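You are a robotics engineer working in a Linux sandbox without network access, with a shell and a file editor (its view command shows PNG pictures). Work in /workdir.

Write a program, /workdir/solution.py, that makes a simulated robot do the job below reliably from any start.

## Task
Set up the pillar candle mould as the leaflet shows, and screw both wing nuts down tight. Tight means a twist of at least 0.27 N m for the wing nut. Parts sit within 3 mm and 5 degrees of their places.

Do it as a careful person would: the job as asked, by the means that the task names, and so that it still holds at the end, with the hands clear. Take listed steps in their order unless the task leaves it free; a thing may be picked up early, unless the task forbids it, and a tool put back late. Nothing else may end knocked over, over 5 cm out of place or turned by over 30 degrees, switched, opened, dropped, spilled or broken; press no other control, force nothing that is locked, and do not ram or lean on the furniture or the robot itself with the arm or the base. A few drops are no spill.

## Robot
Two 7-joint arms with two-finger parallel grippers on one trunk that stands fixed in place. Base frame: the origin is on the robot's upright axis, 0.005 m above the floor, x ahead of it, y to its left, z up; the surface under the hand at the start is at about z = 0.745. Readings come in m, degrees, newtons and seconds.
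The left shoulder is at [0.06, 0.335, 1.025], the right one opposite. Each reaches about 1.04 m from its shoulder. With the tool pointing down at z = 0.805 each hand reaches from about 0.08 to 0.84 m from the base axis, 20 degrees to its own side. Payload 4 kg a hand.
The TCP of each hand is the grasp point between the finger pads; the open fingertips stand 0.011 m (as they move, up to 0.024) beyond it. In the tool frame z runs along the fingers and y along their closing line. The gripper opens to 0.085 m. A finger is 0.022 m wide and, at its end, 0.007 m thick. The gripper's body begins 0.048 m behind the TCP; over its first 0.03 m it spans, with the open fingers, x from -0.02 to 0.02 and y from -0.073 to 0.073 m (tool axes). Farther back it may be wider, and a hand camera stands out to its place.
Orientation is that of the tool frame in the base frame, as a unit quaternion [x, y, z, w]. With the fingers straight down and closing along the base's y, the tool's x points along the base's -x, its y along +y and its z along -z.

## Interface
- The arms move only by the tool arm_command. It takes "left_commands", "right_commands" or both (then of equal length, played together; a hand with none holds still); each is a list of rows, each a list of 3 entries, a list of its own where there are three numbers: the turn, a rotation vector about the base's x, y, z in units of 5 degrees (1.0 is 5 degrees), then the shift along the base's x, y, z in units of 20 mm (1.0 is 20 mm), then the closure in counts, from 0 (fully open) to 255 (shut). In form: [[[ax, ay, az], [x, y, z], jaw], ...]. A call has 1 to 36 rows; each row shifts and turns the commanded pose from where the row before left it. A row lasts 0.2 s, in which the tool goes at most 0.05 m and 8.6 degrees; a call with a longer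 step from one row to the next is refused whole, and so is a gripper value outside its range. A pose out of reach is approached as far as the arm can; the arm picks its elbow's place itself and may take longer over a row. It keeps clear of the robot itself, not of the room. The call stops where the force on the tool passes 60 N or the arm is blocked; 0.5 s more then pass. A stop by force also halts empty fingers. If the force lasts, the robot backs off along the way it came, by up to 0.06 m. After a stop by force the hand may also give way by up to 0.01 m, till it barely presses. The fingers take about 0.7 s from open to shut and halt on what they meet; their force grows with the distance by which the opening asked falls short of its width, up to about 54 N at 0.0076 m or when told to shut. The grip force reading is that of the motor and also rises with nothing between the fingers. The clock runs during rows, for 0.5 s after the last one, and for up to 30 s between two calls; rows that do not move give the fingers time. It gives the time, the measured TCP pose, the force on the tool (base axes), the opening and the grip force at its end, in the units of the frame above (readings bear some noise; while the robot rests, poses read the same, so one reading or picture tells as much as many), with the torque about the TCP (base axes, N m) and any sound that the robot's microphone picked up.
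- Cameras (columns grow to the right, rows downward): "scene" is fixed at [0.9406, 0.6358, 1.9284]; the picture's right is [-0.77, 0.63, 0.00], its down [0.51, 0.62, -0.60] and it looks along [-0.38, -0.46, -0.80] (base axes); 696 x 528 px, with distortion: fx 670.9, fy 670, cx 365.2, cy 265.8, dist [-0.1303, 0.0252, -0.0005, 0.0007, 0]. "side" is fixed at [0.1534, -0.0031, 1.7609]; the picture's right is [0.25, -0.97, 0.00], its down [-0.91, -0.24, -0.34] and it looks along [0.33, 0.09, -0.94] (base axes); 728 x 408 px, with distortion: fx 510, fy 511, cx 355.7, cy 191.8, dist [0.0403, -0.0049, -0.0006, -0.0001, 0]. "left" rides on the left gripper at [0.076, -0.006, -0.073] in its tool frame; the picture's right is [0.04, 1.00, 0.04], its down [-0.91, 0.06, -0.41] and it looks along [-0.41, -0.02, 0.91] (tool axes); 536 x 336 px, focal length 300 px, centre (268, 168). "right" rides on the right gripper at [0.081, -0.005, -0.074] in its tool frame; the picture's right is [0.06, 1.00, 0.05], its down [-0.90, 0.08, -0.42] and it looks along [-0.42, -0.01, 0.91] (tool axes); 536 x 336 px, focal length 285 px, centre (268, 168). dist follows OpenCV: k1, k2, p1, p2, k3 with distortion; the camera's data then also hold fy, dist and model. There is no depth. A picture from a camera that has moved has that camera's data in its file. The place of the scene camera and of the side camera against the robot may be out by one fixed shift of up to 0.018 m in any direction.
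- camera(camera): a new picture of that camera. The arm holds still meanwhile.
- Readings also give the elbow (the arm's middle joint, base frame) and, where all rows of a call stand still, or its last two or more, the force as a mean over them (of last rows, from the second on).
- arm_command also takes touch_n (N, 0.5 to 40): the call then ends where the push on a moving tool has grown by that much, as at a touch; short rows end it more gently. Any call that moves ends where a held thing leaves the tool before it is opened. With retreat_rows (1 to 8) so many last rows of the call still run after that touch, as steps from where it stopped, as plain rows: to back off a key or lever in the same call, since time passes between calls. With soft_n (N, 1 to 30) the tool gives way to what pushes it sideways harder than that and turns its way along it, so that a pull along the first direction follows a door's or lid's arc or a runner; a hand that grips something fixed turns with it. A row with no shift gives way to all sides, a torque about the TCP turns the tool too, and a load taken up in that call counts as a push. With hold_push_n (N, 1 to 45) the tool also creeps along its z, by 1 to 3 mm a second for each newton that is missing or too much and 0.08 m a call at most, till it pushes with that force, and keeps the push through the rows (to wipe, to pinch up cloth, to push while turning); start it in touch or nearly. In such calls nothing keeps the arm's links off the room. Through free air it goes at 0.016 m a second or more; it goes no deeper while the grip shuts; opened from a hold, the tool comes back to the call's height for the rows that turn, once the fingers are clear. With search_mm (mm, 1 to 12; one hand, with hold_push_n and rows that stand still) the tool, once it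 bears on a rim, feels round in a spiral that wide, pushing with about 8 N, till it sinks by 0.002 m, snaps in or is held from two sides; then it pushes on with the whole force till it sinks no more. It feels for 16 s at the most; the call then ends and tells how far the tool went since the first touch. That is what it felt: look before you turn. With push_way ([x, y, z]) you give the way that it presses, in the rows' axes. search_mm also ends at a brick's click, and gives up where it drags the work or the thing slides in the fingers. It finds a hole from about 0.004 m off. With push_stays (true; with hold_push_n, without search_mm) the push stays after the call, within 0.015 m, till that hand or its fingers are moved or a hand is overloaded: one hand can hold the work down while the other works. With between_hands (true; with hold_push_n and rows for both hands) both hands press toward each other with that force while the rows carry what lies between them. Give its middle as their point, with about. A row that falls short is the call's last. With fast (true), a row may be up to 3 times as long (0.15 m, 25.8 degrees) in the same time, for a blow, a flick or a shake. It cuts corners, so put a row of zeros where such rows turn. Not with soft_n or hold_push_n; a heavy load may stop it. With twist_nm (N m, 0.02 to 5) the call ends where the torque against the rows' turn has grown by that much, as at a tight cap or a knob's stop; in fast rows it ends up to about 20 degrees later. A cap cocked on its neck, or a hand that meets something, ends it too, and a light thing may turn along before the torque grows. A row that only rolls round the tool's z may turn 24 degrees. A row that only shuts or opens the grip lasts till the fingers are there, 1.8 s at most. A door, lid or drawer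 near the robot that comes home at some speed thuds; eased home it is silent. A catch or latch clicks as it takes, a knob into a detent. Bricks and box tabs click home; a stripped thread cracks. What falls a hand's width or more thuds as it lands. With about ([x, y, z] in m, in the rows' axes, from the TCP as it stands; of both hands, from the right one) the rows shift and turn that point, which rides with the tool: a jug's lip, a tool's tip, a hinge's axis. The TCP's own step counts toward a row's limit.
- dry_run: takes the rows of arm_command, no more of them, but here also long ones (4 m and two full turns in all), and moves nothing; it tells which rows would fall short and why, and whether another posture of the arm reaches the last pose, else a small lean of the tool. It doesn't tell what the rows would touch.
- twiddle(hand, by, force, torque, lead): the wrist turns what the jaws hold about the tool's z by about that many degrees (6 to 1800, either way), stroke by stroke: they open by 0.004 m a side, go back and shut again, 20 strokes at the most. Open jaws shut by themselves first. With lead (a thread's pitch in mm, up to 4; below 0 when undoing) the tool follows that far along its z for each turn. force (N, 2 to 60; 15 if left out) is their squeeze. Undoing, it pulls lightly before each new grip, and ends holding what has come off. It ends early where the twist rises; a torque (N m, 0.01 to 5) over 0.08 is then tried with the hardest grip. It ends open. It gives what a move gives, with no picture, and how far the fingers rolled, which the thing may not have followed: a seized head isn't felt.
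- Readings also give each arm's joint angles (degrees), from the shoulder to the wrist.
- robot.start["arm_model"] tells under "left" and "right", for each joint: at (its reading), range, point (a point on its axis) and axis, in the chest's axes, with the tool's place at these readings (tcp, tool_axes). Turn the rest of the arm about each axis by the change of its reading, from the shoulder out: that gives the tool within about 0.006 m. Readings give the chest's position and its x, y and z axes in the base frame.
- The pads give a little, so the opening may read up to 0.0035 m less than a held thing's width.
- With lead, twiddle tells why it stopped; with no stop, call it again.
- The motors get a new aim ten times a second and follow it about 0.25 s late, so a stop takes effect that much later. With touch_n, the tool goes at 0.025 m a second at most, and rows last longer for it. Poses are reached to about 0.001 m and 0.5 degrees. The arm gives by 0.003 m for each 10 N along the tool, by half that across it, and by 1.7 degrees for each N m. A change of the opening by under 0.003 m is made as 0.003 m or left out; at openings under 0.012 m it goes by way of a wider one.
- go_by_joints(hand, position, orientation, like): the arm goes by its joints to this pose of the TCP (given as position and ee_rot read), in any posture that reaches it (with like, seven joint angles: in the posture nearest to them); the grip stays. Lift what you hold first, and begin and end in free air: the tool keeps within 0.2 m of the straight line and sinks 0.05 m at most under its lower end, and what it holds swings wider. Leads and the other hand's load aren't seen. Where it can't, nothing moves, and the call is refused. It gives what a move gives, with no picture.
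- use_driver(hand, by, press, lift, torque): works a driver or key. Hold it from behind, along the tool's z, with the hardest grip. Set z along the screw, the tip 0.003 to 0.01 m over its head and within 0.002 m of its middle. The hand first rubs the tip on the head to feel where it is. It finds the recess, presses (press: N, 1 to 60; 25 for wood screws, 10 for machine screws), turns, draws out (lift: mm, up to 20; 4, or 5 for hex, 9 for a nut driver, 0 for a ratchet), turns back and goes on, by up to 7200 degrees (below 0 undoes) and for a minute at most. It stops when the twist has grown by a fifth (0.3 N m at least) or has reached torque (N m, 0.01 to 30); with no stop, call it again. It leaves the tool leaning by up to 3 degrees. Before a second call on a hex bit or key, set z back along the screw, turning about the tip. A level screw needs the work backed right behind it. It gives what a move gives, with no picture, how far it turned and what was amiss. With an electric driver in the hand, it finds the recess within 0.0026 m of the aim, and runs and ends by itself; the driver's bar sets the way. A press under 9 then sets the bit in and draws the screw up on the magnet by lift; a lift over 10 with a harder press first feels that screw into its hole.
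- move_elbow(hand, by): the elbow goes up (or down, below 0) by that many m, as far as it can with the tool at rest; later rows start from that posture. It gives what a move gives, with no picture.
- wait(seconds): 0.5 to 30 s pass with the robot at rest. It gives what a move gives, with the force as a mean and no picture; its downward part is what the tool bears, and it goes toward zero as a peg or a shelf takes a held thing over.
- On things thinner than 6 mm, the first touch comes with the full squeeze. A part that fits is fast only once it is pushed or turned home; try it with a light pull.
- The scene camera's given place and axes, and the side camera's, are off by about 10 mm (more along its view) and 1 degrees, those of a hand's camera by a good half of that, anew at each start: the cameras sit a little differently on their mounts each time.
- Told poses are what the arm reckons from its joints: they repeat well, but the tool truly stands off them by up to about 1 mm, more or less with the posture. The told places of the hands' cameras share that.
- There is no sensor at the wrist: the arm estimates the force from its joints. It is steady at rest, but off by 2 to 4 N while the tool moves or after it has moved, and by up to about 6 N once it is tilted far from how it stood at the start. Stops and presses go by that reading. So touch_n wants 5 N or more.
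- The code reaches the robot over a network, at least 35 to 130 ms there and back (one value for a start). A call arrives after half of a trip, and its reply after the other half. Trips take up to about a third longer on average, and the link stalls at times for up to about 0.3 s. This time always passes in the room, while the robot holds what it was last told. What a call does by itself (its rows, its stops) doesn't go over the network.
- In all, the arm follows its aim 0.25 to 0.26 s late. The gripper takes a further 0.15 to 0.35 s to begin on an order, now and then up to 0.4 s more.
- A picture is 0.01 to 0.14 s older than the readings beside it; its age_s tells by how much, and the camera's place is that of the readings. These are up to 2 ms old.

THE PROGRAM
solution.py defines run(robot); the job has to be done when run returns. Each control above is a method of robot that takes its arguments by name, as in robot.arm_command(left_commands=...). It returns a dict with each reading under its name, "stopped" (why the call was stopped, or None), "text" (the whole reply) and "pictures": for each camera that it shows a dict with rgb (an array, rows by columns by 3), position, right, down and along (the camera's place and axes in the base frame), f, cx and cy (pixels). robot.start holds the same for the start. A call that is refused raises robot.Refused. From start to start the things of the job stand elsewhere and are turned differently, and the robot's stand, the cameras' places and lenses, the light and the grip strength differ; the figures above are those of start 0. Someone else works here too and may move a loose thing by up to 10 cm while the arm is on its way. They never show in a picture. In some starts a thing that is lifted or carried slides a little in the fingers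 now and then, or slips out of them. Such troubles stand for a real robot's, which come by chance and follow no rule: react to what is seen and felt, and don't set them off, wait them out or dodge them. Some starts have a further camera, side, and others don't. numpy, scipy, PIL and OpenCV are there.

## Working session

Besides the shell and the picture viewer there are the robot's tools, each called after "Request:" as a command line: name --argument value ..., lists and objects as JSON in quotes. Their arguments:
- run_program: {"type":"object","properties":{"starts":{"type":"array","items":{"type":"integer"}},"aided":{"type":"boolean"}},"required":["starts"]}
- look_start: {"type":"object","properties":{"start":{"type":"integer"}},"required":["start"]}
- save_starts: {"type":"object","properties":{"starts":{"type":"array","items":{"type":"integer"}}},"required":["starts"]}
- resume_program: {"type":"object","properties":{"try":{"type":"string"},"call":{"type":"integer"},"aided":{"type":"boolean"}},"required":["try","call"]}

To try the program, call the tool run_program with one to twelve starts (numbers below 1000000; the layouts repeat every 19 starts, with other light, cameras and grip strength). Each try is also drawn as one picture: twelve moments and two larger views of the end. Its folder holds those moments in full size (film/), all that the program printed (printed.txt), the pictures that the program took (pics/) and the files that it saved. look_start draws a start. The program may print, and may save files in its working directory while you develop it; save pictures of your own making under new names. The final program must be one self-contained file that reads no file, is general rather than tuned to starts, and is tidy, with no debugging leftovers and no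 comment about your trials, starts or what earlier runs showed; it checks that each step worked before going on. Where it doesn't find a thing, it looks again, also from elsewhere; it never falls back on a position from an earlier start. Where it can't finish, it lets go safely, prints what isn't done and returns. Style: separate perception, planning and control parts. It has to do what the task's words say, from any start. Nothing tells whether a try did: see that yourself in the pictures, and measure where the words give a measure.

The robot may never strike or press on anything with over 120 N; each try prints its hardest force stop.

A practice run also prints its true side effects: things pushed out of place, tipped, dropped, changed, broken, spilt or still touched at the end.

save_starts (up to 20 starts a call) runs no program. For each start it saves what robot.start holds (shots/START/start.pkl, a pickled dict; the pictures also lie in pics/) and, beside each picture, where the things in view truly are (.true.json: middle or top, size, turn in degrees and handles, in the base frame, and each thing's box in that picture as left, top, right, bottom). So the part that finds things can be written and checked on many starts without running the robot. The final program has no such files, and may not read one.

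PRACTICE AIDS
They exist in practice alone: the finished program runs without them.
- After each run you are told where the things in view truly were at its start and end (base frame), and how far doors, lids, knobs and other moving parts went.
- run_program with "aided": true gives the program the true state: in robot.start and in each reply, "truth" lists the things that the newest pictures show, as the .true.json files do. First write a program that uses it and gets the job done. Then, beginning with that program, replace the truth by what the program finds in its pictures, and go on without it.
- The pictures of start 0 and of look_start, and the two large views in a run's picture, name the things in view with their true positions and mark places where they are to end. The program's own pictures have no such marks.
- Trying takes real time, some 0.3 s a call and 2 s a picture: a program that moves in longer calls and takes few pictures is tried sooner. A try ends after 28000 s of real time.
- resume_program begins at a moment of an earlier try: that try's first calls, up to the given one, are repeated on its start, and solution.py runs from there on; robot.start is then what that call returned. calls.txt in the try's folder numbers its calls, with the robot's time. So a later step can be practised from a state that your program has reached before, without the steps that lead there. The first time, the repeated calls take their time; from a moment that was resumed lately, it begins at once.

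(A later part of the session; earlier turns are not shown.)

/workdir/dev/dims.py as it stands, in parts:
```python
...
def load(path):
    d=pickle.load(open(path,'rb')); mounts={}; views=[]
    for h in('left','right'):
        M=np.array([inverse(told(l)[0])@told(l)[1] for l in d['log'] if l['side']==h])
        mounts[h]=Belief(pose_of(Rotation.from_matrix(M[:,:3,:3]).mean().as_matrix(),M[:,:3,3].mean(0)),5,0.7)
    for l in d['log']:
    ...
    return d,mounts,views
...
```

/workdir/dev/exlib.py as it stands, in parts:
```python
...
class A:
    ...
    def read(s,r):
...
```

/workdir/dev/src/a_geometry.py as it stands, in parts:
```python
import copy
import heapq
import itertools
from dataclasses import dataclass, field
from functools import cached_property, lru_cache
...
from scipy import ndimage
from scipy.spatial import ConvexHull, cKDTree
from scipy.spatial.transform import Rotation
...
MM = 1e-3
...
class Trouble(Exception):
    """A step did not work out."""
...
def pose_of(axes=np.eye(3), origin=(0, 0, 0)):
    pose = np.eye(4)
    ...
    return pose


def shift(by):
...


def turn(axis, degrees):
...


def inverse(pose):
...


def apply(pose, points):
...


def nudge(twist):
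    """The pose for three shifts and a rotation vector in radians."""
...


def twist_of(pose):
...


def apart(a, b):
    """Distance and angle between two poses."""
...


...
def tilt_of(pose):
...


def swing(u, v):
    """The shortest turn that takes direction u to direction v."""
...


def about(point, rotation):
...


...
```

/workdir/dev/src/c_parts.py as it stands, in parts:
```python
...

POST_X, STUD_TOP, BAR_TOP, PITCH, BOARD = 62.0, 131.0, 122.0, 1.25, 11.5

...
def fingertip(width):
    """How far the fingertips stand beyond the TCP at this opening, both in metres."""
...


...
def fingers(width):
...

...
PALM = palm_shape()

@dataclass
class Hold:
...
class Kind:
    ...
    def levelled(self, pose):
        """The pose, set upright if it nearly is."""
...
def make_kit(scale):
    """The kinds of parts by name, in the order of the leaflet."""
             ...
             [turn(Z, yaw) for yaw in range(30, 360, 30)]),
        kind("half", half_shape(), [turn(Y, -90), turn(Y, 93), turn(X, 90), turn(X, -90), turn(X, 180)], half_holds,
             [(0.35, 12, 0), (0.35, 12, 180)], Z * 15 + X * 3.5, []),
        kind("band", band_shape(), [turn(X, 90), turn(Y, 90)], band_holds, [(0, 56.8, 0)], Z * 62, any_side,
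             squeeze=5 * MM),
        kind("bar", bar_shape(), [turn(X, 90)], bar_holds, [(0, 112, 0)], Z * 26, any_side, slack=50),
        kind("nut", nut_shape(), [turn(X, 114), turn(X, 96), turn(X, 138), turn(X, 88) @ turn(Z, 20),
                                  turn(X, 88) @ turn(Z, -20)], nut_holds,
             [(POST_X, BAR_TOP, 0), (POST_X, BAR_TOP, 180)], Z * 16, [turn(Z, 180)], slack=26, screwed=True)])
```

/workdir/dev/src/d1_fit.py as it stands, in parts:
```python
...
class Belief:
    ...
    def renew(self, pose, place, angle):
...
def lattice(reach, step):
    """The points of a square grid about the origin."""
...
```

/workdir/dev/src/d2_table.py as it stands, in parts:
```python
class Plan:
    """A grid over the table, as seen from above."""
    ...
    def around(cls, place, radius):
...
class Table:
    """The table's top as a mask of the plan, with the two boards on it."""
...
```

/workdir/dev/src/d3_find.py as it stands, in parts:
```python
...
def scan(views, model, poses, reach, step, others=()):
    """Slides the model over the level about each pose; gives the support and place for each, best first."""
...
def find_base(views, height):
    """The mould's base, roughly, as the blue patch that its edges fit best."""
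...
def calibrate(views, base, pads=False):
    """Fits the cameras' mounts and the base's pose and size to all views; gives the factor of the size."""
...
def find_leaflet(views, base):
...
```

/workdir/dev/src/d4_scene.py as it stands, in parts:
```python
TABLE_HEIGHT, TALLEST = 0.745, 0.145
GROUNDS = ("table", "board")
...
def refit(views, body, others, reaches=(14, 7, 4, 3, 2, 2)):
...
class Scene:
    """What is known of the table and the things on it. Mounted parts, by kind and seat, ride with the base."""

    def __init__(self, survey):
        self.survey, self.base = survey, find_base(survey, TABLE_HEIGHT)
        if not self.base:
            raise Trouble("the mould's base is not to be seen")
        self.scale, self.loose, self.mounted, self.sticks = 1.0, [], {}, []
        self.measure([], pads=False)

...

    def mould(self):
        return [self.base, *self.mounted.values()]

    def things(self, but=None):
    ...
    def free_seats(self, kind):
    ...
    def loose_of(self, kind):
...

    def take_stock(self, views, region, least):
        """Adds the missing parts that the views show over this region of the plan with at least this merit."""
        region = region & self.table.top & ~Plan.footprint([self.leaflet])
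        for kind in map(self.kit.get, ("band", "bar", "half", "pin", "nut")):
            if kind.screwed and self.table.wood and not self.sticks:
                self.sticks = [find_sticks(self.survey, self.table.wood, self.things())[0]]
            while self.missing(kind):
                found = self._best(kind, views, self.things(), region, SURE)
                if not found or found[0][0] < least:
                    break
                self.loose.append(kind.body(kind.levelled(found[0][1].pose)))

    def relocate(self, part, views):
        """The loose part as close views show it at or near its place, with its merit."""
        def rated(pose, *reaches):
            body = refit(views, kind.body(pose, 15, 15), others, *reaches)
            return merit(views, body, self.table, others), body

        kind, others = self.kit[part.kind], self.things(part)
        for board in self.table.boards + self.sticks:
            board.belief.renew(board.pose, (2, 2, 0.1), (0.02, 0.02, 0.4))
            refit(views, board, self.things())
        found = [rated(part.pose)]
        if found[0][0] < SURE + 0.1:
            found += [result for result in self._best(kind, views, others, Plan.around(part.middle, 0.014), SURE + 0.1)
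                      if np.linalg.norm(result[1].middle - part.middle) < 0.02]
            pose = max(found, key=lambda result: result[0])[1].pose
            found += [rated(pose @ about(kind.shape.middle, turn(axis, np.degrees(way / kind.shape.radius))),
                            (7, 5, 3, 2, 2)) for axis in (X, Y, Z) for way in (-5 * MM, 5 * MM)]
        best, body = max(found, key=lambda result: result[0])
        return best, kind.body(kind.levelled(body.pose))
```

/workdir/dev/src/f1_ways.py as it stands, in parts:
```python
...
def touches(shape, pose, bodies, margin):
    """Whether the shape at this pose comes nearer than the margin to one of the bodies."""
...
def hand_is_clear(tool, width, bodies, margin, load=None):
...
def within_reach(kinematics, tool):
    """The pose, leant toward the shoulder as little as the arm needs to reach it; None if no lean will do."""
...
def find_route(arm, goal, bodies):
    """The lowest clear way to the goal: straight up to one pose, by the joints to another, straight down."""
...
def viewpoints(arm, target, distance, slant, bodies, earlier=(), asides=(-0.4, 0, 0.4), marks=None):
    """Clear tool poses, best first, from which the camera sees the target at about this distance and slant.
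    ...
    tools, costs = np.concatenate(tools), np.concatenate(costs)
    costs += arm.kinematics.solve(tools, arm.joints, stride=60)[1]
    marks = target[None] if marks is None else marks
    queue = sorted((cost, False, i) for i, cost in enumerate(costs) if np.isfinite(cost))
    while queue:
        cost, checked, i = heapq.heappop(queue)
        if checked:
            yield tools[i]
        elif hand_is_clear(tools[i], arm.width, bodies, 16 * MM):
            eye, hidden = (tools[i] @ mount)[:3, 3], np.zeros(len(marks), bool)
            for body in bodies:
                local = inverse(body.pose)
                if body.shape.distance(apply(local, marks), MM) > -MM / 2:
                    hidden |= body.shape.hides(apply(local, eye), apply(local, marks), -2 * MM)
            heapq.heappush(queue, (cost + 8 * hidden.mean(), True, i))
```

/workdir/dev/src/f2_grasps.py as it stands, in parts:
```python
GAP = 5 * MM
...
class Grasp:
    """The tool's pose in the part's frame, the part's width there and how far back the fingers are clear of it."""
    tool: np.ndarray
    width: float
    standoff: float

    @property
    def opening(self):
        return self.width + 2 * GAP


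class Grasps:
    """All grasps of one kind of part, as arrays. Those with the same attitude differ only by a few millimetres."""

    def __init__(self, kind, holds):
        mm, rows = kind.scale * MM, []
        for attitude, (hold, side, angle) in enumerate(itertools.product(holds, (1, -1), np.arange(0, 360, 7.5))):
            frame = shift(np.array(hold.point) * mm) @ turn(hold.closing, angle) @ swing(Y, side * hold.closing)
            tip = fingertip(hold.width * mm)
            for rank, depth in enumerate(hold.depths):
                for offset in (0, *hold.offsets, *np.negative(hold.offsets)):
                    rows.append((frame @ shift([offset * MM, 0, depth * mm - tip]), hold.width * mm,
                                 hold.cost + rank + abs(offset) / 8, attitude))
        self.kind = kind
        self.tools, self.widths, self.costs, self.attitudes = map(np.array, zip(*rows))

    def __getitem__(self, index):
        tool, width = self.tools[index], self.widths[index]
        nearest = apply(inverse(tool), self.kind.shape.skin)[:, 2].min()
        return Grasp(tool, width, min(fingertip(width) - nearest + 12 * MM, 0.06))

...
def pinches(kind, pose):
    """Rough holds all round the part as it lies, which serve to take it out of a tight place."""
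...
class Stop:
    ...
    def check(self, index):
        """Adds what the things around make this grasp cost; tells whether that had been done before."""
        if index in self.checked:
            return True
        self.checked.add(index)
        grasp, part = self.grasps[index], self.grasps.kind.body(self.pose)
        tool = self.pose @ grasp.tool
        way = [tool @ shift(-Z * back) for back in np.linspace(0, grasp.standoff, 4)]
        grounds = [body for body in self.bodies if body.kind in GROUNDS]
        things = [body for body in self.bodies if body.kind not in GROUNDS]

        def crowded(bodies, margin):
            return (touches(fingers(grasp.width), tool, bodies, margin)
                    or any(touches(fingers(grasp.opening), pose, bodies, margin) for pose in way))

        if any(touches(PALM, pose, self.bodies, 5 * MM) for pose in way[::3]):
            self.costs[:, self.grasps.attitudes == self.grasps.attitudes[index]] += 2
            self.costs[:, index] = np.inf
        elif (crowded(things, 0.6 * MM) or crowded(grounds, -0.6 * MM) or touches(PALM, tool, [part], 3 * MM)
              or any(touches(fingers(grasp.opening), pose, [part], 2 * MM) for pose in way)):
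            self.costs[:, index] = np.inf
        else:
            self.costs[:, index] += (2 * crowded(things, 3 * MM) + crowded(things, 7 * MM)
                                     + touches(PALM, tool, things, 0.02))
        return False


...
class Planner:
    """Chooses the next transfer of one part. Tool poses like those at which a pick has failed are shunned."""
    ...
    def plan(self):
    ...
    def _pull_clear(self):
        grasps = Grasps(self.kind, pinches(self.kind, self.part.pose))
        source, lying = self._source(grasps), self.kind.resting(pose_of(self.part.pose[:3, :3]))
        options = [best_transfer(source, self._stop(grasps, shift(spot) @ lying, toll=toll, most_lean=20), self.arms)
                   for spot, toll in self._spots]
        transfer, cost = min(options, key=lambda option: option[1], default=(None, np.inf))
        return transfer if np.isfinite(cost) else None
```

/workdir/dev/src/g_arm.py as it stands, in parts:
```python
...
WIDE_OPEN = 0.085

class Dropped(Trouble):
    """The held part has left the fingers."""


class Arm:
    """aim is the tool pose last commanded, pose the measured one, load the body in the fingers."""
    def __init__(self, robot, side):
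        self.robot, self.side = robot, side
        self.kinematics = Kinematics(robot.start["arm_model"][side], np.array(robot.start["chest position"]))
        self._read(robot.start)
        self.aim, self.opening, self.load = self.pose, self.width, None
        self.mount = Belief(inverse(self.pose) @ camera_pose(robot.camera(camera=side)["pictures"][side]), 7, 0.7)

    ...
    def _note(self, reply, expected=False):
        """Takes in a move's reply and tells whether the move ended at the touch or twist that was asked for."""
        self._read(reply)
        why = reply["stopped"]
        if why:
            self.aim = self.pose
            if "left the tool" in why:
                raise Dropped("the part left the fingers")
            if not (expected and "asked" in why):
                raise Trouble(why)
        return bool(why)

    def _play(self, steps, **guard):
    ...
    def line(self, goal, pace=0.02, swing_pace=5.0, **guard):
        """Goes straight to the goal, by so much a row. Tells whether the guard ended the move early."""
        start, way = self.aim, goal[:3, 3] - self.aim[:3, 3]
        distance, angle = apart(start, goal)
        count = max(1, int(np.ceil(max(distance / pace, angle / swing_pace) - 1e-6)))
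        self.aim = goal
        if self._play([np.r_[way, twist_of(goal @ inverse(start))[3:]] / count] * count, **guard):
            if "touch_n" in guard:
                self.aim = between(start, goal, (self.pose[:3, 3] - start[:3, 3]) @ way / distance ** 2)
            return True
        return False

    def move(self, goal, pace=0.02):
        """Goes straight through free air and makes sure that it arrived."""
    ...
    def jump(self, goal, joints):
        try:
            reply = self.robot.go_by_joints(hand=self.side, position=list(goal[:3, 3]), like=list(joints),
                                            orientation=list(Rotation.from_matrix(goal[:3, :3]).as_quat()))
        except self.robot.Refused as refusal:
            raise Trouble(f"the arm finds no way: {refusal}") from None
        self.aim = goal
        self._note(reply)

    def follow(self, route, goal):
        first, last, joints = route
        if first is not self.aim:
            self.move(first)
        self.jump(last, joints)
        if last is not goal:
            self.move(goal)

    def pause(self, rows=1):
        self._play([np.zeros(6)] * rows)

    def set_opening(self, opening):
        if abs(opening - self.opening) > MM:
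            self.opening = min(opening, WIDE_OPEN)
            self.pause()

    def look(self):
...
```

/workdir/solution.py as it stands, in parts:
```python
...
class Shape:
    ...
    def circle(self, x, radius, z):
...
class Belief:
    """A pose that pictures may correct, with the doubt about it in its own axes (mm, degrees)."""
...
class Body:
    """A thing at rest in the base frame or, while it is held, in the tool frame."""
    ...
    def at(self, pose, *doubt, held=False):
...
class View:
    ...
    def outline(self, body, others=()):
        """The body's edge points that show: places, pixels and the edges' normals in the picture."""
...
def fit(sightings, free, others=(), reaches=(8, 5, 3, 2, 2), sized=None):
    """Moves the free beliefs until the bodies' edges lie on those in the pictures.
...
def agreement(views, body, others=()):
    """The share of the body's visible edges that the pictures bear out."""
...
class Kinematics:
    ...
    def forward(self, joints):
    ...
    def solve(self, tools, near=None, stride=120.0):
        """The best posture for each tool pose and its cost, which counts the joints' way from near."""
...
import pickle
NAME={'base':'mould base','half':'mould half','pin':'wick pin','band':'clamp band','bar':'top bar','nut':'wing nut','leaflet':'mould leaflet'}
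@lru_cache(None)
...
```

```bash
cd /workdir && python3 - <<'E'
p='dev/src/f2_grasps.py'; s=open(p).read()
s=s.replace('''        def crowded(bodies, margin):
            return (touches(fingers(grasp.width), tool, bodies, margin)
                    or any(touches(fingers(grasp.opening), pose, bodies, margin) for pose in way))
''','''        def crowded(margin):
            """Only the ground may come nearer than the margin, and only from below."""
            hands = [(fingers(grasp.width), tool)] + [(fingers(grasp.opening), pose) for pose in way]
            return any(touches(shape, pose, things, margin)
                       or touches(shape, shift(Z * (margin + 0.6 * MM)) @ pose, grounds, margin) for shape, pose in hands)
''')
s=s.replace("elif (crowded(things, 0.6 * MM) or crowded(grounds, -0.6 * MM) or touches","elif (crowded(MM) or touches")
s=s.replace('''            self.costs[:, index] += (2 * crowded(things, 3 * MM) + crowded(things, 7 * MM)
                                     + touches(PALM, tool, things, 0.02))''','''            self.costs[:, index] += 3 * crowded(2.5 * MM) + crowded(6 * MM) + touches(PALM, tool, things, 0.02)''')
s=s.replace('''    standoff: float

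''','''    standoff: float
    rough: bool

''').replace("def __init__(self, kind, holds):","def __init__(self, kind, holds, rough=False):").replace("        self.kind = kind\n","        self.kind, self.rough = kind, rough\n")
s=s.replace("+ 12 * MM, 0.06))","+ 12 * MM, 0.06), self.rough)").replace("pinches(self.kind, self.part.pose))","pinches(self.kind, self.part.pose), rough=True)")
s=s.replace('''        return self.width + 2 * GAP
''','''        return self.width + 2 * GAP

    def fits(self, width):
        """Whether fingers that have halted at this width hold the part."""
        return width > 2 * MM and (self.rough or abs(width - self.width) < 3.5 * MM)
''')
open(p,'w').write(s)

p='dev/src/f1_ways.py'; s=open(p).read()
s=s.replace("hand_is_clear(tools[i], arm.width, bodies, 16 * MM)","hand_is_clear(tools[i], arm.width, bodies, 16 * MM, arm.load)")
open(p,'w').write(s)

p='dev/src/c_parts.py'; s=open(p).read()
s=s.replace("[(POST_X, BAR_TOP, 0), (POST_X, BAR_TOP, 180)], Z * 16,","[(POST_X, THREAD_TOP, 0), (POST_X, THREAD_TOP, 180)], Z * 9,")
s=s.replace("POST_X, STUD_TOP, BAR_TOP, PITCH, BOARD = 62.0, 131.0, 122.0, 1.25, 11.5","POST_X, STUD_TOP, THREAD_TOP, BAR_TOP, PITCH, BOARD = 62.0, 131.0, 129.0, 122.0, 1.25, 11.5")
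open(p,'w').write(s)

p='dev/src/d4_scene.py'; s=open(p).read().rstrip()+'''

    def confirm(self, part, view, earlier):
        """Corrects the part's pose by a view from just over it; tells whether it is still in its place."""
        kind, others = self.kit[part.kind], self.things(part)
        body = refit([view], kind.body(part.pose, (3, 3, 0.5), 1), others)
        if (np.linalg.norm(body.middle - part.middle) > 4 * MM
                or agreement([view], body, others) < 0.5 * agreement(earlier, part, others)):
            return False
        fit([(each, body) for each in (view, *earlier)], [body.belief, *(each.stance for each in earlier)], others,
            reaches=(4, 3, 2, 2))
        twist = twist_of(inverse(part.pose) @ body.pose)
        part.belief.pose = part.pose @ nudge(twist * [1, 1, 1, 0, 0, 1]) if tilt_of(part.pose) < 0.1 else body.pose
        return True

    def follow_mould(self, views, held=()):
        """Follows the mould, which is loose on the table; tells whether the views show it."""
        belief, others = self.base.belief, [*self.things(), *held]
        last = shift(Z * (self.table.height - belief.pose[2, 3])) @ belief.pose

        def starts():
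            yield last
            turned = [last @ turn(Z, yaw) for yaw in range(-60, 61, 3)]
            yield from (pose for _, pose in scan(views, self.base, turned, 0.12, 3 * MM, held)[:3])

        for pose in starts():
            belief.renew(pose, (8, 8, 0.4), (0.03, 0.03, 5))
            fit(list(itertools.product(views, self.mould())), [belief], others, reaches=(8, 6, 4, 3, 2, 2))
            if agreement(views, self.base, others) > 0.35:
                return True
        belief.pose = last
        return False

    def follow_load(self, view, load):
        """The held part as the view shows it, for it may have slid or swung between the pads."""
        def rated(pose, place, angle):
            body = refit([view], load.at(pose, place, angle, held=True), self.things())
            return agreement([view], body, self.things()), body

        kept = rated(load.pose, (1, 0.3, 0.3), (0.5, 1, 1))
        moved = max((rated(shift(Z * slide * MM) @ turn(Y, swung) @ load.pose, (10, 0.3, 10), (0.5, 10, 1))
                     for slide in (0, -8, 8, 18) for swung in (0, -12, 12)), key=lambda result: result[0])
        best, body = moved if moved[0] > kept[0] + 0.06 else kept
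        return body if best > 0.25 else None

    def follow_nut(self, view, seat, expected):
        """The pose of the nut on a stud, which is expected at about this height and yaw."""
        kind, stud = self.kit["nut"], self.base.pose @ self.kit["nut"].seats[seat]
        height = np.clip(expected[2, 3], self.bar_top(), stud[2, 3] + 2 * MM)
        pose = pose_of((swing(expected[:3, 2], Z) @ expected)[:3, :3], [*stud[:2, 3], height])
        others = self.things(self.mounted["nut", seat])
        nut = refit([view], kind.body(pose, (0.4, 0.4, 1), (0.1, 0.1, 10)), others, (7, 4, 3, 2, 2))
        return nut.pose if agreement([view], nut, others) > 0.3 else pose

    def bar_top(self):
        return self.base.pose[2, 3] + BAR_TOP * self.scale * MM

    def mount(self, kind, seat, pose):
        """Notes that a part stands upright in a seat, at this pose."""
        local = inverse(self.base.pose) @ pose
        local = about(apply(local, kind.shape.middle), swing(local[:3, 2], Z)) @ local
        self.mounted[kind.name, seat] = Body(kind.name, kind.shape.moved(local), self.base.belief)

    def check_seat(self, part, views):
        """Counts the part as mounted if the views show it properly in a free seat, and tells whether they do."""
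        kind, others = self.kit[part.kind], self.things(part)
        body, middle = refit(views, kind.body(part.pose, 4, 3), others), shift(kind.shape.middle)
        for seat, same in itertools.product(self.free_seats(kind), kind.symmetries):
            pose = kind.levelled(body.pose) @ same
            distance, angle = apart(self.base.pose @ kind.seats[seat] @ middle, pose @ middle)
            if distance < 2.5 * MM and angle < 4 and agreement(views, body, others) > 0.35:
                self.loose.remove(part)
                self.mount(kind, seat, pose)
                return True
        return False


'''
open(p,'w').write(s)

p='dev/src/g_arm.py'; s=open(p).read()
i=s.index("    def follow(self"); j=s.index("    def pause(self")
s=s[:i]+'''    def feel(self, goal):
        """Goes gently toward the goal and stops at a touch, which it tells."""
        return self.line(goal, 5 * MM, touch_n=7)

    def follow(self, route, goal):
        first, last, joints = route
        if first is not self.aim:
            self.move(first, 0.012 if self.load else 0.03)
        self.jump(last, joints)
        if last is not goal and self.feel(goal):
            self.move(shift(Z * 8 * MM) @ self.aim)

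    def press(self, force):
        """Pushes down with about this force, by aiming lower, unless what it bears on gives way."""
        slack, height = self.force[2], self.pose[2, 3]
        for _ in range(4):
            missing = force - (self.force[2] - slack)
            if missing > 6 and self.pose[2, 3] > height - 1.5 * MM:
                self.line(shift(-Z * missing / 2800) @ self.aim, 4 * MM)

    def ease(self):
        """Ends a push."""
        if self.pose[2, 3] > self.aim[2, 3] + 0.5 * MM:
            self.line(shift(Z * (self.pose[2, 3] - self.aim[2, 3])) @ self.aim, 6 * MM)

    def grope(self):
        """Feels round for the opening on whose rim the load stands."""
        self._play([np.zeros(6)] * 2, hold_push_n=8, search_mm=4, push_way=[0, 0, -1])
        self.aim = self.pose

    @property
    def roll(self):
        """How far the last joint is turned, clockwise as seen along the fingers."""
        return self.joints[6] * self.kinematics.signs[6]

    def spin(self, degrees, pace, sink=0.0, **guard):
        """Turns the tool clockwise about its z while it sinks by so much. Tells whether the guard ended that."""
        count, axis = int(np.ceil(abs(degrees) / pace)), self.aim[:3, 2]
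        self.aim = self.aim @ shift(Z * sink) @ turn(Z, degrees)
        return self._play([np.r_[axis * sink, axis * np.radians(degrees)] / max(count, 1)] * count, **guard)

'''+s[j:]
s=s.replace('''        why = reply["stopped"]
        if why:
            self.aim = self.pose
            if "left the tool" in why:
                raise Dropped("the part left the fingers")
            if not (expected and "asked" in why):
                raise Trouble(why)
        return bool(why)''','''        why = reply["stopped"] or ""
        if why:
            self.aim = self.pose
        if "left the tool" in why or (self.load and self.width < self.opening + 1.2 * MM):
            raise Dropped("the part left the fingers")
        if why and not (expected and "asked" in why):
            raise Trouble(why)
        return bool(why)''')
s=s.replace("@ way / distance ** 2)","@ way / (distance ** 2 + 1e-12))").replace("self.opening = min(opening, WIDE_OPEN)","self.opening = float(np.clip(opening, 0, WIDE_OPEN))")
s=s.replace('''class Dropped(Trouble):''','''class NoWay(Trouble):
    """The arm can't get to a pose."""


class Dropped(Trouble):''').replace('raise Trouble(f"the arm finds no way','raise NoWay(f"the arm finds no way')
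open(p,'w').write(s)
E
cat > dev/src/h1_crew.py <<'E'
PARKED = [0, -25, 0, 110, 0, 90, 0]
SURVEY = [[0, -10, 0, 100, 0, 64, 0], [0, -10, 0, 100, 0, 46, 0], [35, -5, 0, 95, 0, 47, 0]]


class Crew:
    """Both arms, of which one moves over the table while the other is parked."""

    def __init__(self, robot):
        self.arms = [Arm(robot, side) for side in ("left", "right")]
        self.active, self.scene = None, None

    def take_posture(self, arm, joints):
        arm.jump(arm.kinematics.forward(joints), joints)

    def survey(self, swing_by):
        """Pictures of the whole table from high up."""
        views = []
        for arm in self.arms:
            self.take_posture(arm, PARKED)
        for arm in self.arms:
            for joints in SURVEY:
                self.take_posture(arm, np.add(joints, [swing_by, 0, 0, 0, 0, 0, 3 * swing_by]))
                views.append(arm.look())
            self.take_posture(arm, PARKED)
        return views

    def rise(self, arm, above):
        """Lifts the tool to this height over the table, or as near to it as the arm reaches."""
        for lift in np.arange(self.scene.table.height + above - arm.aim[2, 3], 0.005, -0.02):
            goal = within_reach(arm.kinematics, shift(Z * lift) @ arm.aim)
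            if goal is not None:
                arm.line(goal, 0.03)
                arm.aim = arm.pose
                return

    def use(self, arm):
        """Parks the arm that is out, unless it is this one."""
        if self.active not in (None, arm):
            self.rise(self.active, 0.29)
            self.take_posture(self.active, PARKED)
        self.active = arm

    def obstacles(self, arm, headroom=0.0):
        parked = [Body("hand", shape, Belief(other.kinematics.forward(PARKED)))
                  for other in self.arms if other is not arm for shape in (PALM, fingers(WIDE_OPEN))]
        return self.scene.obstacles(headroom=headroom) + parked

    def travel(self, arm, goal, headroom=0.0):
        self.use(arm)
        goal = within_reach(arm.kinematics, goal)
        route = goal is not None and find_route(arm, goal, self.obstacles(arm, headroom))
        if not route:
            raise NoWay("there is no clear way")
        arm.follow(route, goal)

    def look_at(self, target, distance, slant, earlier, arms=None, headroom=0.0, **aim):
        """A picture of the target that differs from the earlier ones, by the handiest of the arms."""
        def handiness(arm):
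            return np.linalg.norm(arm.kinematics.shoulder - target) - 0.15 * (arm is self.active)

        for arm in sorted(arms or self.arms, key=handiness):
            goals = viewpoints(arm, target, distance, slant, self.obstacles(arm, headroom), earlier, **aim)
            for goal in itertools.islice(goals, 8):
                with contextlib.suppress(NoWay):
                    self.travel(arm, goal, headroom)
                    return arm.look()
        raise NoWay("no camera can get there")

    def look_over(self, target, count, distance=0.33, slant=20, arms=None):
        """Pictures of a place from several sides, taken from over all that may stand there."""
        views = []
        for _ in range(count):
            views.append(self.look_at(target, distance, slant, views, arms, TALLEST, asides=(0,)))
        return views

    def get_bearings(self):
        """Finds the base and the furniture, and calibrates both cameras."""
        views = []
        for swing_by in (0, 10, -10):
            views += self.survey(swing_by)
            base = find_base(views, TABLE_HEIGHT)
            if base:
                break
        else:
            raise Trouble("the mould's base is not to be seen")
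        self.scene = scene = Scene(views, base)
        left, right = self.arms
        right.kinematics.elbow_room = 0.2
        left.kinematics.elbow_room = np.clip(scene.table.left_end - 0.05 - left.kinematics.shoulder[1], 0.055, 0.2)
        scene.measure([view for arm in (right, left) for view in self.look_over(base.middle, 4, 0.23, 30, [arm])])
        return scene


E
cat > dev/src/h2_handling.py <<'E'
class Handler:
    """Picks one part up with one arm, and puts it down or into its seat."""

    def __init__(self, crew, part, transfer):
        self.crew, self.scene, self.part, self.kind = crew, crew.scene, part, crew.scene.kit[part.kind]
        self.arm, self.grasp, self.target = transfer.arm, transfer.grasp, transfer.target

    def pick(self, views):
        arm, grasp, part = self.arm, self.grasp, self.part
        back = shift(-Z * grasp.standoff)
        self.crew.use(arm)
        arm.set_opening(grasp.opening)
        self.crew.travel(arm, part.pose @ grasp.tool @ back)
        if not self.scene.confirm(part, arm.look(), views):
            raise Trouble(f"the {part.kind} is no longer where it was")
        tool, arm.aim = part.pose @ grasp.tool, arm.pose
        arm.feel(tool @ back)
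        if self._reach(tool):
            arm.set_opening(grasp.width - self.kind.squeeze)
        if not (arm.opening < grasp.width and grasp.fits(arm.width)):
            self.let_go()
            raise Trouble(f"the fingers did not get the {part.kind}")
        sag = twist_of(inverse(arm.pose) @ tool) * [1, 0, 1, 0, 1, 0]
        arm.load = part.at(nudge(sag) @ inverse(grasp.tool), held=True)
        self.scene.loose.remove(part)

    def _reach(self, tool):
        """Brings the open fingers round the part. Where they come close to the ground, they feel for it first."""
        arm, grasp = self.arm, self.grasp
        grounds = [body for body in self.scene.obstacles() if body.kind in GROUNDS]
        spares = [spare for spare in np.arange(0.25, 2.6, 0.25) * MM
                  if touches(fingers(grasp.width), shift(-Z * spare) @ tool, grounds, 0)]
        if not spares:
            arm.feel(tool)
            return apart(arm.pose, tool)[0] < 2.5 * MM
        lift = spares[0] + (fingertip(grasp.opening) - fingertip(grasp.width)) * tool[2, 2]
        if not arm.feel(shift(Z * 2 * MM) @ tool):
            arm.feel(shift(-Z * (lift + 4 * MM)) @ tool)
        if arm.pose[2, 3] + lift > tool[2, 3] + 3 * MM:
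            return False
        arm.line(shift(Z * (arm.pose[2, 3] + lift - tool[2, 3])) @ tool)
        return True

    def set_down(self, pose):
        """Lowers the part to about this pose till it stands on something, and lets go."""
        tool = pose @ inverse(self.arm.load.pose)
        self.crew.travel(self.arm, shift(Z * 0.015) @ tool)
        self.arm.feel(shift(-Z * 4 * MM) @ tool)
        self.let_go()

    def insert(self):
        """Lowers the part into its seat, guided by pictures that show both; gives its pose there."""
        arm, kind, scene = self.arm, self.kind, self.scene
        seat = inverse(scene.base.pose) @ self.target.pose
        entry = kind.seats[self.target.seat][:3, :3] @ kind.entry

        def tool(offset):
            return scene.base.pose @ shift(offset) @ seat @ inverse(arm.load.pose)

        if kind.screwed:
            joints = arm.kinematics.solve([tool(entry)])[0][0]
            seat = seat @ turn(Z, joints[6] * arm.kinematics.signs[6] - (STROKE_END - 180))
        self.crew.travel(arm, tool(entry))
        misses = 0
        for _ in range(6):
            self._look()
            distance, angle = apart(arm.pose, tool(entry))
            if distance > 5 * MM or angle > 5:
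                self.crew.travel(arm, tool(entry))
                continue
            arm.aim = arm.pose
            arm.move(tool(entry * Z), 4 * MM)
            arm.feel(tool(-Z * 4 * MM))
            if arm.pose[2, 3] > tool(Z * 1.7 * MM)[2, 3] and misses:
                arm.grope()
            if arm.pose[2, 3] < tool(Z * 1.7 * MM)[2, 3] or misses == 2:
                return arm.pose @ arm.load.pose
            misses += 1
            arm.line(shift(Z * (tool(entry)[2, 3] - arm.aim[2, 3])) @ arm.aim, 0.01)
        raise Trouble(f"the {kind.name} could not be lined up with its seat")

    def _look(self):
        arm, scene = self.arm, self.scene
        view = arm.look()
        arm.load = scene.follow_load(view, arm.load)
        if not (scene.follow_mould([view], [arm.load])
                or scene.follow_mould(self.crew.look_over(scene.base.middle, 2, arms=[arm]), [arm.load])):
            raise Trouble("the mould is not where it was")

    def let_go(self):
        arm = self.arm
        arm.load = None
        arm.ease()
        arm.set_opening(self.grasp.opening)
        arm.line(arm.aim @ shift(-Z * self.grasp.standoff), 0.012)
        self.crew.rise(arm, CLEAR)
        arm.set_opening(WIDE_OPEN)


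CLEAR = 0.19
STROKE_END, ROLL_LIMIT = 90, 155
TIGHT = 0.45


class Screwing:
    """Screws one wing nut down by half turns.

    The hand pushes down while it turns, so that the loose base does not turn along.
    """

    def __init__(self, crew, arm, seat):
        self.crew, self.scene, self.arm, self.seat = crew, crew.scene, arm, seat
        self.kind = self.scene.kit["nut"]
        self.grasp = None
        self.lead = PITCH * self.scene.scale * MM / 360
        self.nut, self.turned, self.idle_twists = None, 0.0, [0.0]
        self.most_push, self.seated = 36, False

    def catch(self, grasp):
        """Starts the thread of the nut, which the fingers have just set on the stud."""
        arm = self.arm
        self.grasp, arm.load = grasp, None
        self._note_nut()
        arm.ease()
        self.turned = STROKE_END - arm.roll
        arm.spin(self.turned, 15, hold_push_n=5)
        arm.aim = arm.pose
        self._open()

    def finish(self):
        if self.arm.opening == WIDE_OPEN:
            self.crew.use(self.arm)
            self.arm.set_opening(self.grasp.opening)
            self.crew.travel(self.arm, shift(Z * self.grasp.standoff) @ self.nut @ self.grasp.tool)
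        for _ in range(20):
            self._grip()
            tight = self._stroke()
            self._open()
            if tight:
                self.crew.rise(self.arm, CLEAR)
                self.arm.set_opening(WIDE_OPEN)
                return
        raise Trouble("the wing nut does not get tight")

    def _note_nut(self):
        self.nut = self.arm.pose @ inverse(self.grasp.tool)
        self.scene.mount(self.kind, self.seat, self.nut)

    def _open(self):
        self.arm.ease()
        self._note_nut()
        self.arm.set_opening(self.grasp.opening)

    def _grip(self):
        """Turns the open fingers back, centres them on the nut by a picture and shuts them on its wings."""
        arm, scene = self.arm, self.scene
        if arm.roll > 180 - ROLL_LIMIT:
            arm.spin(-180, 22.5)
        view = arm.look()
        scene.follow_mould([view])
        self.nut, arm.aim = scene.follow_nut(view, self.seat, self.nut), arm.pose
        arm.feel(self.nut @ self.grasp.tool)
        arm.set_opening(0)
        if not self.grasp.fits(arm.width):
            arm.set_opening(self.grasp.opening)
            raise Dropped("the wing nut is not on its stud")

    def _stroke(self):
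        """Turns the nut on, gently once it nears the bar; tells whether it is tight."""
        arm, start, height = self.arm, self.arm.roll, self.arm.pose[2, 3]
        gap = self.nut[2, 3] - self.scene.bar_top()
        near = min(gap, (THREAD_TOP - BAR_TOP) * self.scene.scale * MM - self.turned * self.lead) < 2 * MM
        push, pace = (self.most_push, 8) if near else (15, 20)

        def slipping():
            return height - arm.pose[2, 3] > (arm.roll - start) * self.lead + 2 * MM

        if not self.seated:
            arm.press(push)
            degrees = min(180, STROKE_END - arm.roll)
            self.seated = not slipping() and arm.spin(degrees, pace, degrees * self.lead, twist_nm=0.25)
            if not self.seated:
                self.idle_twists.append(arm.torque[2])
        twists = []
        if self.seated:
            arm.press(self.most_push)
            while self.seated and arm.roll < ROLL_LIMIT and not slipping():
                arm.spin(4, 2)
                twists.append(arm.torque[2] - np.median(self.idle_twists))
                if sum(twists[-3:]) / 3 > TIGHT and not slipping():
                    return True
                self.seated = len(twists) < 6 or sum(twists[-3:]) / 3 > 0.15
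        self.turned += arm.roll - start
        if slipping():
            self.most_push *= 0.75
        return False


E
cat > dev/src/i_job.py <<'E'
# ======================================================================
# The job
# ======================================================================

class Hopeless(Exception):
    """Trying again will not help."""


class Job:
    """Looks at the next part, moves it one step toward its seat and looks again, till all is in place."""

    def __init__(self, crew):
        self.crew, self.scene = crew, crew.get_bearings()
        self.clues, self.failed_grips, self.tight = [], [], set()
        self.handler = self.screwing = None

    def undone(self):
        steps = [f"placing a {kind.name}" for kind in self.scene.kit.values() for _ in self.scene.free_seats(kind)]
        return steps + ["tightening a nut"] * (2 - len(self.tight))

    def work(self):
        scene = self.scene
        scene.take_stock(scene.survey, scene.table.top, 0.57)
        for board in scene.table.boards:
            if any(map(scene.missing, scene.kit.values())):
                self.look_around(board.middle)
        for _ in range(45):
            if not self.undone():
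                return
            try:
                self.advance()
            except Trouble as trouble:
                print(f"Setback: {trouble}.")
                self.recover(trouble)

    def advance(self):
        if self.screwing:
            self.screwing.finish()
            self.tight.add(self.screwing.seat)
            self.screwing = None
            print("A wing nut is tight.")
            return
        kind = next(kind for kind in self.scene.kit.values() if self.scene.free_seats(kind))
        if not self.scene.loose_of(kind):
            self.hunt(kind)
        part, views = self.inspect(self.scene.loose_of(kind)[0])
        if part:
            self.move_on(part, views)
        else:
            print(f"A {kind.name} is in its seat.")

    def look_around(self, place):
        views = self.crew.look_over(np.r_[place[:2], self.scene.table.height + 0.02], 2)
        self.scene.take_stock(views, Plan.around(place, 0.22), 0.52)
        return views

    def hunt(self, kind):
        """Looks over more and more of the table till a part of this kind turns up."""
        scene, seen = self.scene, []
        places = [*self.clues[-1:], *(board.middle for board in scene.table.boards), scene.base.middle]
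        grid = [place for place in lattice(0.6, 0.24) + [0.42, 0] if place[0] < 0.8 and Plan.at(scene.table.top, place)]
        for place in places + sorted(grid, key=lambda place: np.linalg.norm(place - places[0][:2])):
            with contextlib.suppress(NoWay):
                seen.append((self.look_around(place), Plan.around(place, 0.22)))
            if scene.loose_of(kind):
                return
        for views, region in seen:
            scene.take_stock(views, region, 0.4)
            if scene.loose_of(kind):
                return
        raise Hopeless(f"no {kind.name} is to be found")

    def inspect(self, part):
        """Looks closely at a part. Gives it as it lies, or None if it is in its seat, and the views."""
        scene, views = self.scene, []
        marks = apply(part.pose, part.shape.skin[::len(part.shape.skin) // 25])
        for count in range(1, 5):
            views.append(self.crew.look_at(part.middle, 0.12 + part.shape.radius, 27, views, marks=marks))
            if count == 1:
                continue
            if np.linalg.norm(part.middle - scene.base.middle) < 0.1:
                if scene.follow_mould(views) and scene.check_seat(part, views):
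                    return None, views
            sureness, found = scene.relocate(part, views)
            if sureness > 0.7 - 0.09 * count or sureness < 0.2:
                break
        scene.loose.remove(part)
        if sureness < 0.34:
            self.clues.append(part.middle)
            raise Trouble(f"the {part.kind} is not where it was thought to be")
        scene.loose.append(found)
        return found, views

    def move_on(self, part, views):
        """Brings the part into its seat, or to a place and attitude from which it can get there."""
        transfer = Planner(self.scene, part, self.crew.arms, self.failed_grips).plan()
        if not transfer:
            raise Trouble(f"there is no way to grip the {part.kind}")
        self.handler = handler = Handler(self.crew, part, transfer)
        self.failed_grips.append(part.pose @ transfer.grasp.tool)
        handler.pick(views)
        if transfer.target.seat is None:
            handler.set_down(transfer.target.pose)
            self.scene.loose.insert(0, part.at(transfer.target.then.pose))
        elif handler.kind.screwed:
            handler.insert()
            self.screwing = Screwing(self.crew, transfer.arm, transfer.target.seat)
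            self.screwing.catch(transfer.grasp)
        else:
            self.scene.loose.insert(0, part.at(handler.insert()))
            handler.let_go()

    def recover(self, trouble):
        """Gets the hand empty and clear of the table."""
        arm = self.crew.active
        if isinstance(trouble, Dropped):
            arm.load = None
            self.clues.append(arm.pose[:3, 3])
            if self.screwing:
                del self.scene.mounted["nut", self.screwing.seat]
                self.screwing = None
        if arm.load:
            self.handler.set_down(self.handler.part.pose)
            self.scene.loose.append(self.handler.part)
        elif self.screwing:
            arm.set_opening(self.screwing.grasp.opening)
        self.crew.rise(arm, CLEAR)
        arm.set_opening(WIDE_OPEN)


def run(robot):
    crew, job = Crew(robot), None
    try:
        job = Job(crew)
        job.work()
    except (Trouble, Hopeless) as trouble:
        print(f"Giving up: {trouble}.")
    with contextlib.suppress(Trouble):
        crew.use(None)
    undone = job.undone() if job else ["the whole job"]
    print("Not done: " + ", ".join(undone) + "." if undone else "The mould is set up and both wing nuts are tight.")
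E
python3 - <<'E'
p='/workdir/dev/src/a_geometry.py'; s=open(p).read()
s=s.replace("import copy\n","import contextlib\nimport copy\n").replace("ConvexHull, cKDTree","ConvexHull").replace("dataclass, field","dataclass")
open(p,'w').write(s)
p='/workdir/dev/src/d4_scene.py'; s=open(p).read()
i=s.index("    def __init__(self, survey):"); j=s.index("    def mould(self)")
s=s[:i]+'''    def __init__(self, survey, base):
        self.survey, self.base = survey, base
        self.scale, self.loose, self.mounted, self.sticks = 1.0, [], {}, []
        self.measure([])

    def measure(self, close_ups):
        """Calibrates the cameras on the base and then finds the furniture."""
        self.scale *= calibrate(self.survey + close_ups, self.base)
        if close_ups:
            self.scale *= calibrate(self.survey + close_ups, self.base, pads=True)
        self.kit, self.table = make_kit(self.scale), Table(self.survey, self.base.pose[2, 3])
        self.leaflet = find_leaflet(self.survey, self.base)[0]

'''+s[j:]
s=s.replace("        return body if best > 0.25 else None","        return body if best > 0.25 else load")
open(p,'w').write(s)
E
cat > dev/hook.py <<'E'


# ---------------- development hook ----------------
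import pickle,time,sys,os,traceback
np.set_printoptions(precision=1,suppress=True,linewidth=250)
NAME={'base':'mould base','half':'mould half','pin':'wick pin','band':'clamp band','bar':'top bar','nut':'wing nut'}
REC=[]; NOW={'clock':0,'truth':[],'n':0}; OVER=[]
def say(*a): print(f"#{NOW['n']} {NOW['clock']:.0f}s",' '.join(' '.join(str(x) for x in a).split()).replace('[ ','[').replace(' ]',']'),flush=True)
class Tape:
    def __init__(s,robot,past=(),start=None):
        s.robot,s.past=robot,list(past); s.start=start or robot.start; s.Refused=robot.Refused
    def __getattr__(s,name):
        def call(**k):
            if s.past:
                n,_,r=s.past.pop(0); assert n==name,f'tape diverges at {len(REC)}: {n} {name}'
            else:
                try: r=getattr(s.robot,name)(**k)
                except s.Refused as e: r=str(e)
            if not isinstance(r,str) and name!='camera': r={a:b for a,b in r.items() if a!='pictures'}
            REC.append((name,k,r)); NOW['n']=len(REC)
            if isinstance(r,str): say('REFUSED',name,r[:150]); raise s.Refused(r)
            NOW['clock']=r.get('clock',NOW['clock'])
            if name=='camera': NOW['truth']=r.get('truth',[])
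            odd=[f'{a}:{b}'[:170] for a,b in r.items() if 'reach' in a or a=='heard' or (a=='stopped' and b and 'asked' not in b)]
            if odd: say('!!',*odd)
            if 'search_mm' in k: say('GROPE',[l for l in r['text'].split('\n') if not l.startswith(('left','right','chest','clock','truth'))])
            return {a:b for a,b in r.items() if a!='truth'}
        return call
def err(body,pose=None):
    pose=body.pose if pose is None else pose; m=apply(pose,body.shape.middle); T=[t for t in NOW['truth'] if t['name']==NAME[body.kind]]
    if not T: return f'at {m/MM} t{tilt_of(pose):.0f}'
    t=min(T,key=lambda t:np.linalg.norm(t['centre']-m)); return f"err {(m-t['centre'])/MM} t{tilt_of(pose):.0f}/{t['tilt']}"
def overlay(views,bodies,others,tag):
    for v in views:
        px=[v.outline(b,others)[1] for b in bodies]; P=px[0] if len(px[0]) else np.array([[0,0],[535,335.]])
        c=(P.min(0)+P.max(0))/2; k=240/(np.ptp(P,axis=0).max()+40); M=np.c_[np.eye(2)*k,120-c*k]
        im=cv2.warpAffine(np.ascontiguousarray(v.rgb[...,::-1]),M,(240,240),flags=cv2.INTER_CUBIC)
        for q,col in zip(px,[(0,255,0)]+[(0,200,255)]*9):
            for p in (q-c)*k+120: cv2.circle(im,(int(p[0]*16),int(p[1]*16)),7,col,-1,cv2.LINE_AA,4)
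        cv2.putText(im,f"{NOW['n']} {tag}",(2,12),0,.42,(255,0,255),1); OVER.append(1); cv2.imwrite(f"{OUT}/{NOW['n']:04d}_{len(OVER):03d}_{tag.split()[0]}.jpg",im)
def spy(cls,name):
    def deco(f):
        old=getattr(cls,name); setattr(cls,name,lambda *a,**k:f(old,*a,**k))
    return deco
@spy(Scene,'take_stock')
def _(old,s,*a):
    n=len(s.loose); old(s,*a); say('stock',[f'{p.kind} {p.middle[:2]/MM} t{tilt_of(p.pose):.0f}' for p in s.loose[n:]])
@spy(Scene,'relocate')
def _(old,s,part,views):
    m,b=old(s,part,views); say('relocate',b.kind,f'{m:.2f}',len(views),'moved',(b.middle-part.middle)/MM,err(b)); overlay(views,[b],s.things(part),f'reloc {m:.2f}'); return m,b
@spy(Scene,'confirm')
def _(old,s,part,view,earlier):
    m=part.middle; r=old(s,part,view,earlier); say('confirm',r,f'{agreement([view],part,s.things()):.2f}',(part.middle-m)/MM,err(part)); overlay([view],[part],s.things(),'confirm'); return r
@spy(Scene,'follow_mould')
def _(old,s,views,held=()):
    p=s.base.pose; r=old(s,views,held); t=twist_of(inverse(p)@s.base.pose)
    NOW['mould']=f"mould {r} {agreement(views,s.base,[*s.things(),*held]):.2f} {t[:3]/MM} {np.degrees(t[5]):.1f} {err(s.base).split(' t')[0]}"
    if held or not r: say(NOW['mould']); overlay(views,[*s.mould(),*held],[*s.things(),*held],'mould')
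    return r
@spy(Scene,'follow_load')
def _(old,s,view,load):
    b=old(s,view,load); say('load',b.kind,f'{agreement([view],b,s.things()):.2f}',(b.middle-load.middle)/MM,np.degrees(twist_of(b.pose@inverse(load.pose))[3:]),err(b,view.pose_of(b))); overlay([view],[b],s.things(),'load'); return b
@spy(Scene,'follow_nut')
def _(old,s,view,seat,exp):
    p=old(s,view,seat,exp); b=s.kit['nut'].body(p); o=s.things(s.mounted['nut',seat])
    NOW['nut']=f"nut {agreement([view],b,o):.2f} {(p-exp)[:3,3]/MM} gap {(p[2,3]-s.bar_top())/MM:.1f} {err(b).split(' t')[0]}"; overlay([view],[b,s.base],o,'nut'); return p
@spy(Screwing,'_stroke')
def _(old,s):
    n=len(REC); r0=s.arm.roll
    try: return old(s)
    finally: h=s.arm.side; say(f'stroke {r0:.0f}>{s.arm.roll:.0f}',NOW['nut'],NOW['mould'].split(' err')[0].split(' at')[0],'|',' '.join(f"{r[h+'_ft_force'][2]:.0f}/{r[h+'_ft_torque'][2]:.2f}"+'S'*bool(r['stopped']) for _,_,r in REC[n:] if not isinstance(r,str)).replace('0.','.'))
@spy(Scene,'check_seat')
def _(old,s,part,views):
    k=s.kit[part.kind]; b=refit(views,k.body(part.pose,4,3),s.things(part)); off=min((apply(inverse(s.base.pose@q),b.middle)-k.shape.middle for q in k.seats),key=np.linalg.norm)
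    a=agreement(views,b,s.things(part)); overlay(views,[b,s.base],s.things(part),f'seat {a:.2f}'); rest=[f'{m.kind} {agreement(views,m,s.things()):.2f}' for m in s.mounted.values()]
    r=old(s,part,views); say('seat',r,part.kind,f'{a:.2f}',off/MM,err(b),NOW['mould'],*rest); return r
@spy(Planner,'plan')
def _(old,s):
    t0=time.process_time(); T=old(s)
    if T: say('plan',T.arm.side,'rough'*T.grasp.rough,f"w{T.grasp.width/MM:.1f} lean {180-tilt_of(s.part.pose@T.grasp.tool):.0f}>{180-tilt_of(T.target.pose@T.grasp.tool):.0f} seat {T.target.seat} to",T.target.pose[:3,3]/MM,f"t{tilt_of(T.target.pose):.0f} {time.process_time()-t0:.0f}s")
    return T
@spy(Handler,'pick')
def _(old,s,views):
    try: old(s,views)
    finally: say('pick',f'w{s.arm.width/MM:.1f}',twist_of(inverse(s.part.pose@s.grasp.tool)@s.arm.pose)[:3]/MM)
@spy(Arm,'feel')
def _(old,s,goal):
    r=old(s,goal)
    if s.load and (r or sys._getframe(2).f_code.co_name!='follow'): say('feel',r,((s.pose-goal)@s.load.pose)[:3,3]/MM,'f',s.force)
    elif r and sys._getframe(2).f_code.co_name!='_reach': say('touch',sys._getframe(2).f_code.co_name,(s.pose-goal)[:3,3]/MM)
    return r
OUT='ov'; plain_run=run
def run(robot):
    os.makedirs(OUT,exist_ok=True); past,start=(),None
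    if RESUME: d=pickle.load(open(f'/workdir/runs/{RESUME[0]}/tape.pkl','rb')); past,start=d['rec'][:RESUME[1]],d['start']
    tape=Tape(robot,past,start)
    try: plain_run(tape)
    except Exception: traceback.print_exc(file=sys.stdout)
    finally:
        say('cpu',time.process_time())
        if OUT=='ov': pickle.dump(dict(start=tape.start,rec=REC),open('tape.pkl','wb'))
E
cat > dev/mk.sh <<'E'
#!/bin/bash
# mk.sh [plain | resume-try calls]
cd /workdir; cat dev/src/*.py > solution.py
if [ "$1" != plain ]; then
  cat dev/hook.py >> solution.py
  if [ -n "$1" ]; then echo "RESUME=('$1',$2)" >> solution.py; else echo "RESUME=None" >> solution.py; fi
  [ -f dev/extra.py ] && cat dev/extra.py >> solution.py
fi
python3 -c "exec(open('solution.py').read())" && wc -l solution.py
E
chmod +x dev/mk.sh; dev/mk.sh
```

```text
2202 solution.py
```

```bash
cd /workdir && python3 - <<'E'
p='dev/src/h2_handling.py'; s=open(p).read()
s=s.replace('''            arm.spin(-180, 22.5)
''','''            arm.spin(-180, 22.5)
            self.nut = self.nut @ turn(Z, 180)
''')
open(p,'w').write(s)
E
dev/mk.sh
```

```text
2203 solution.py
```

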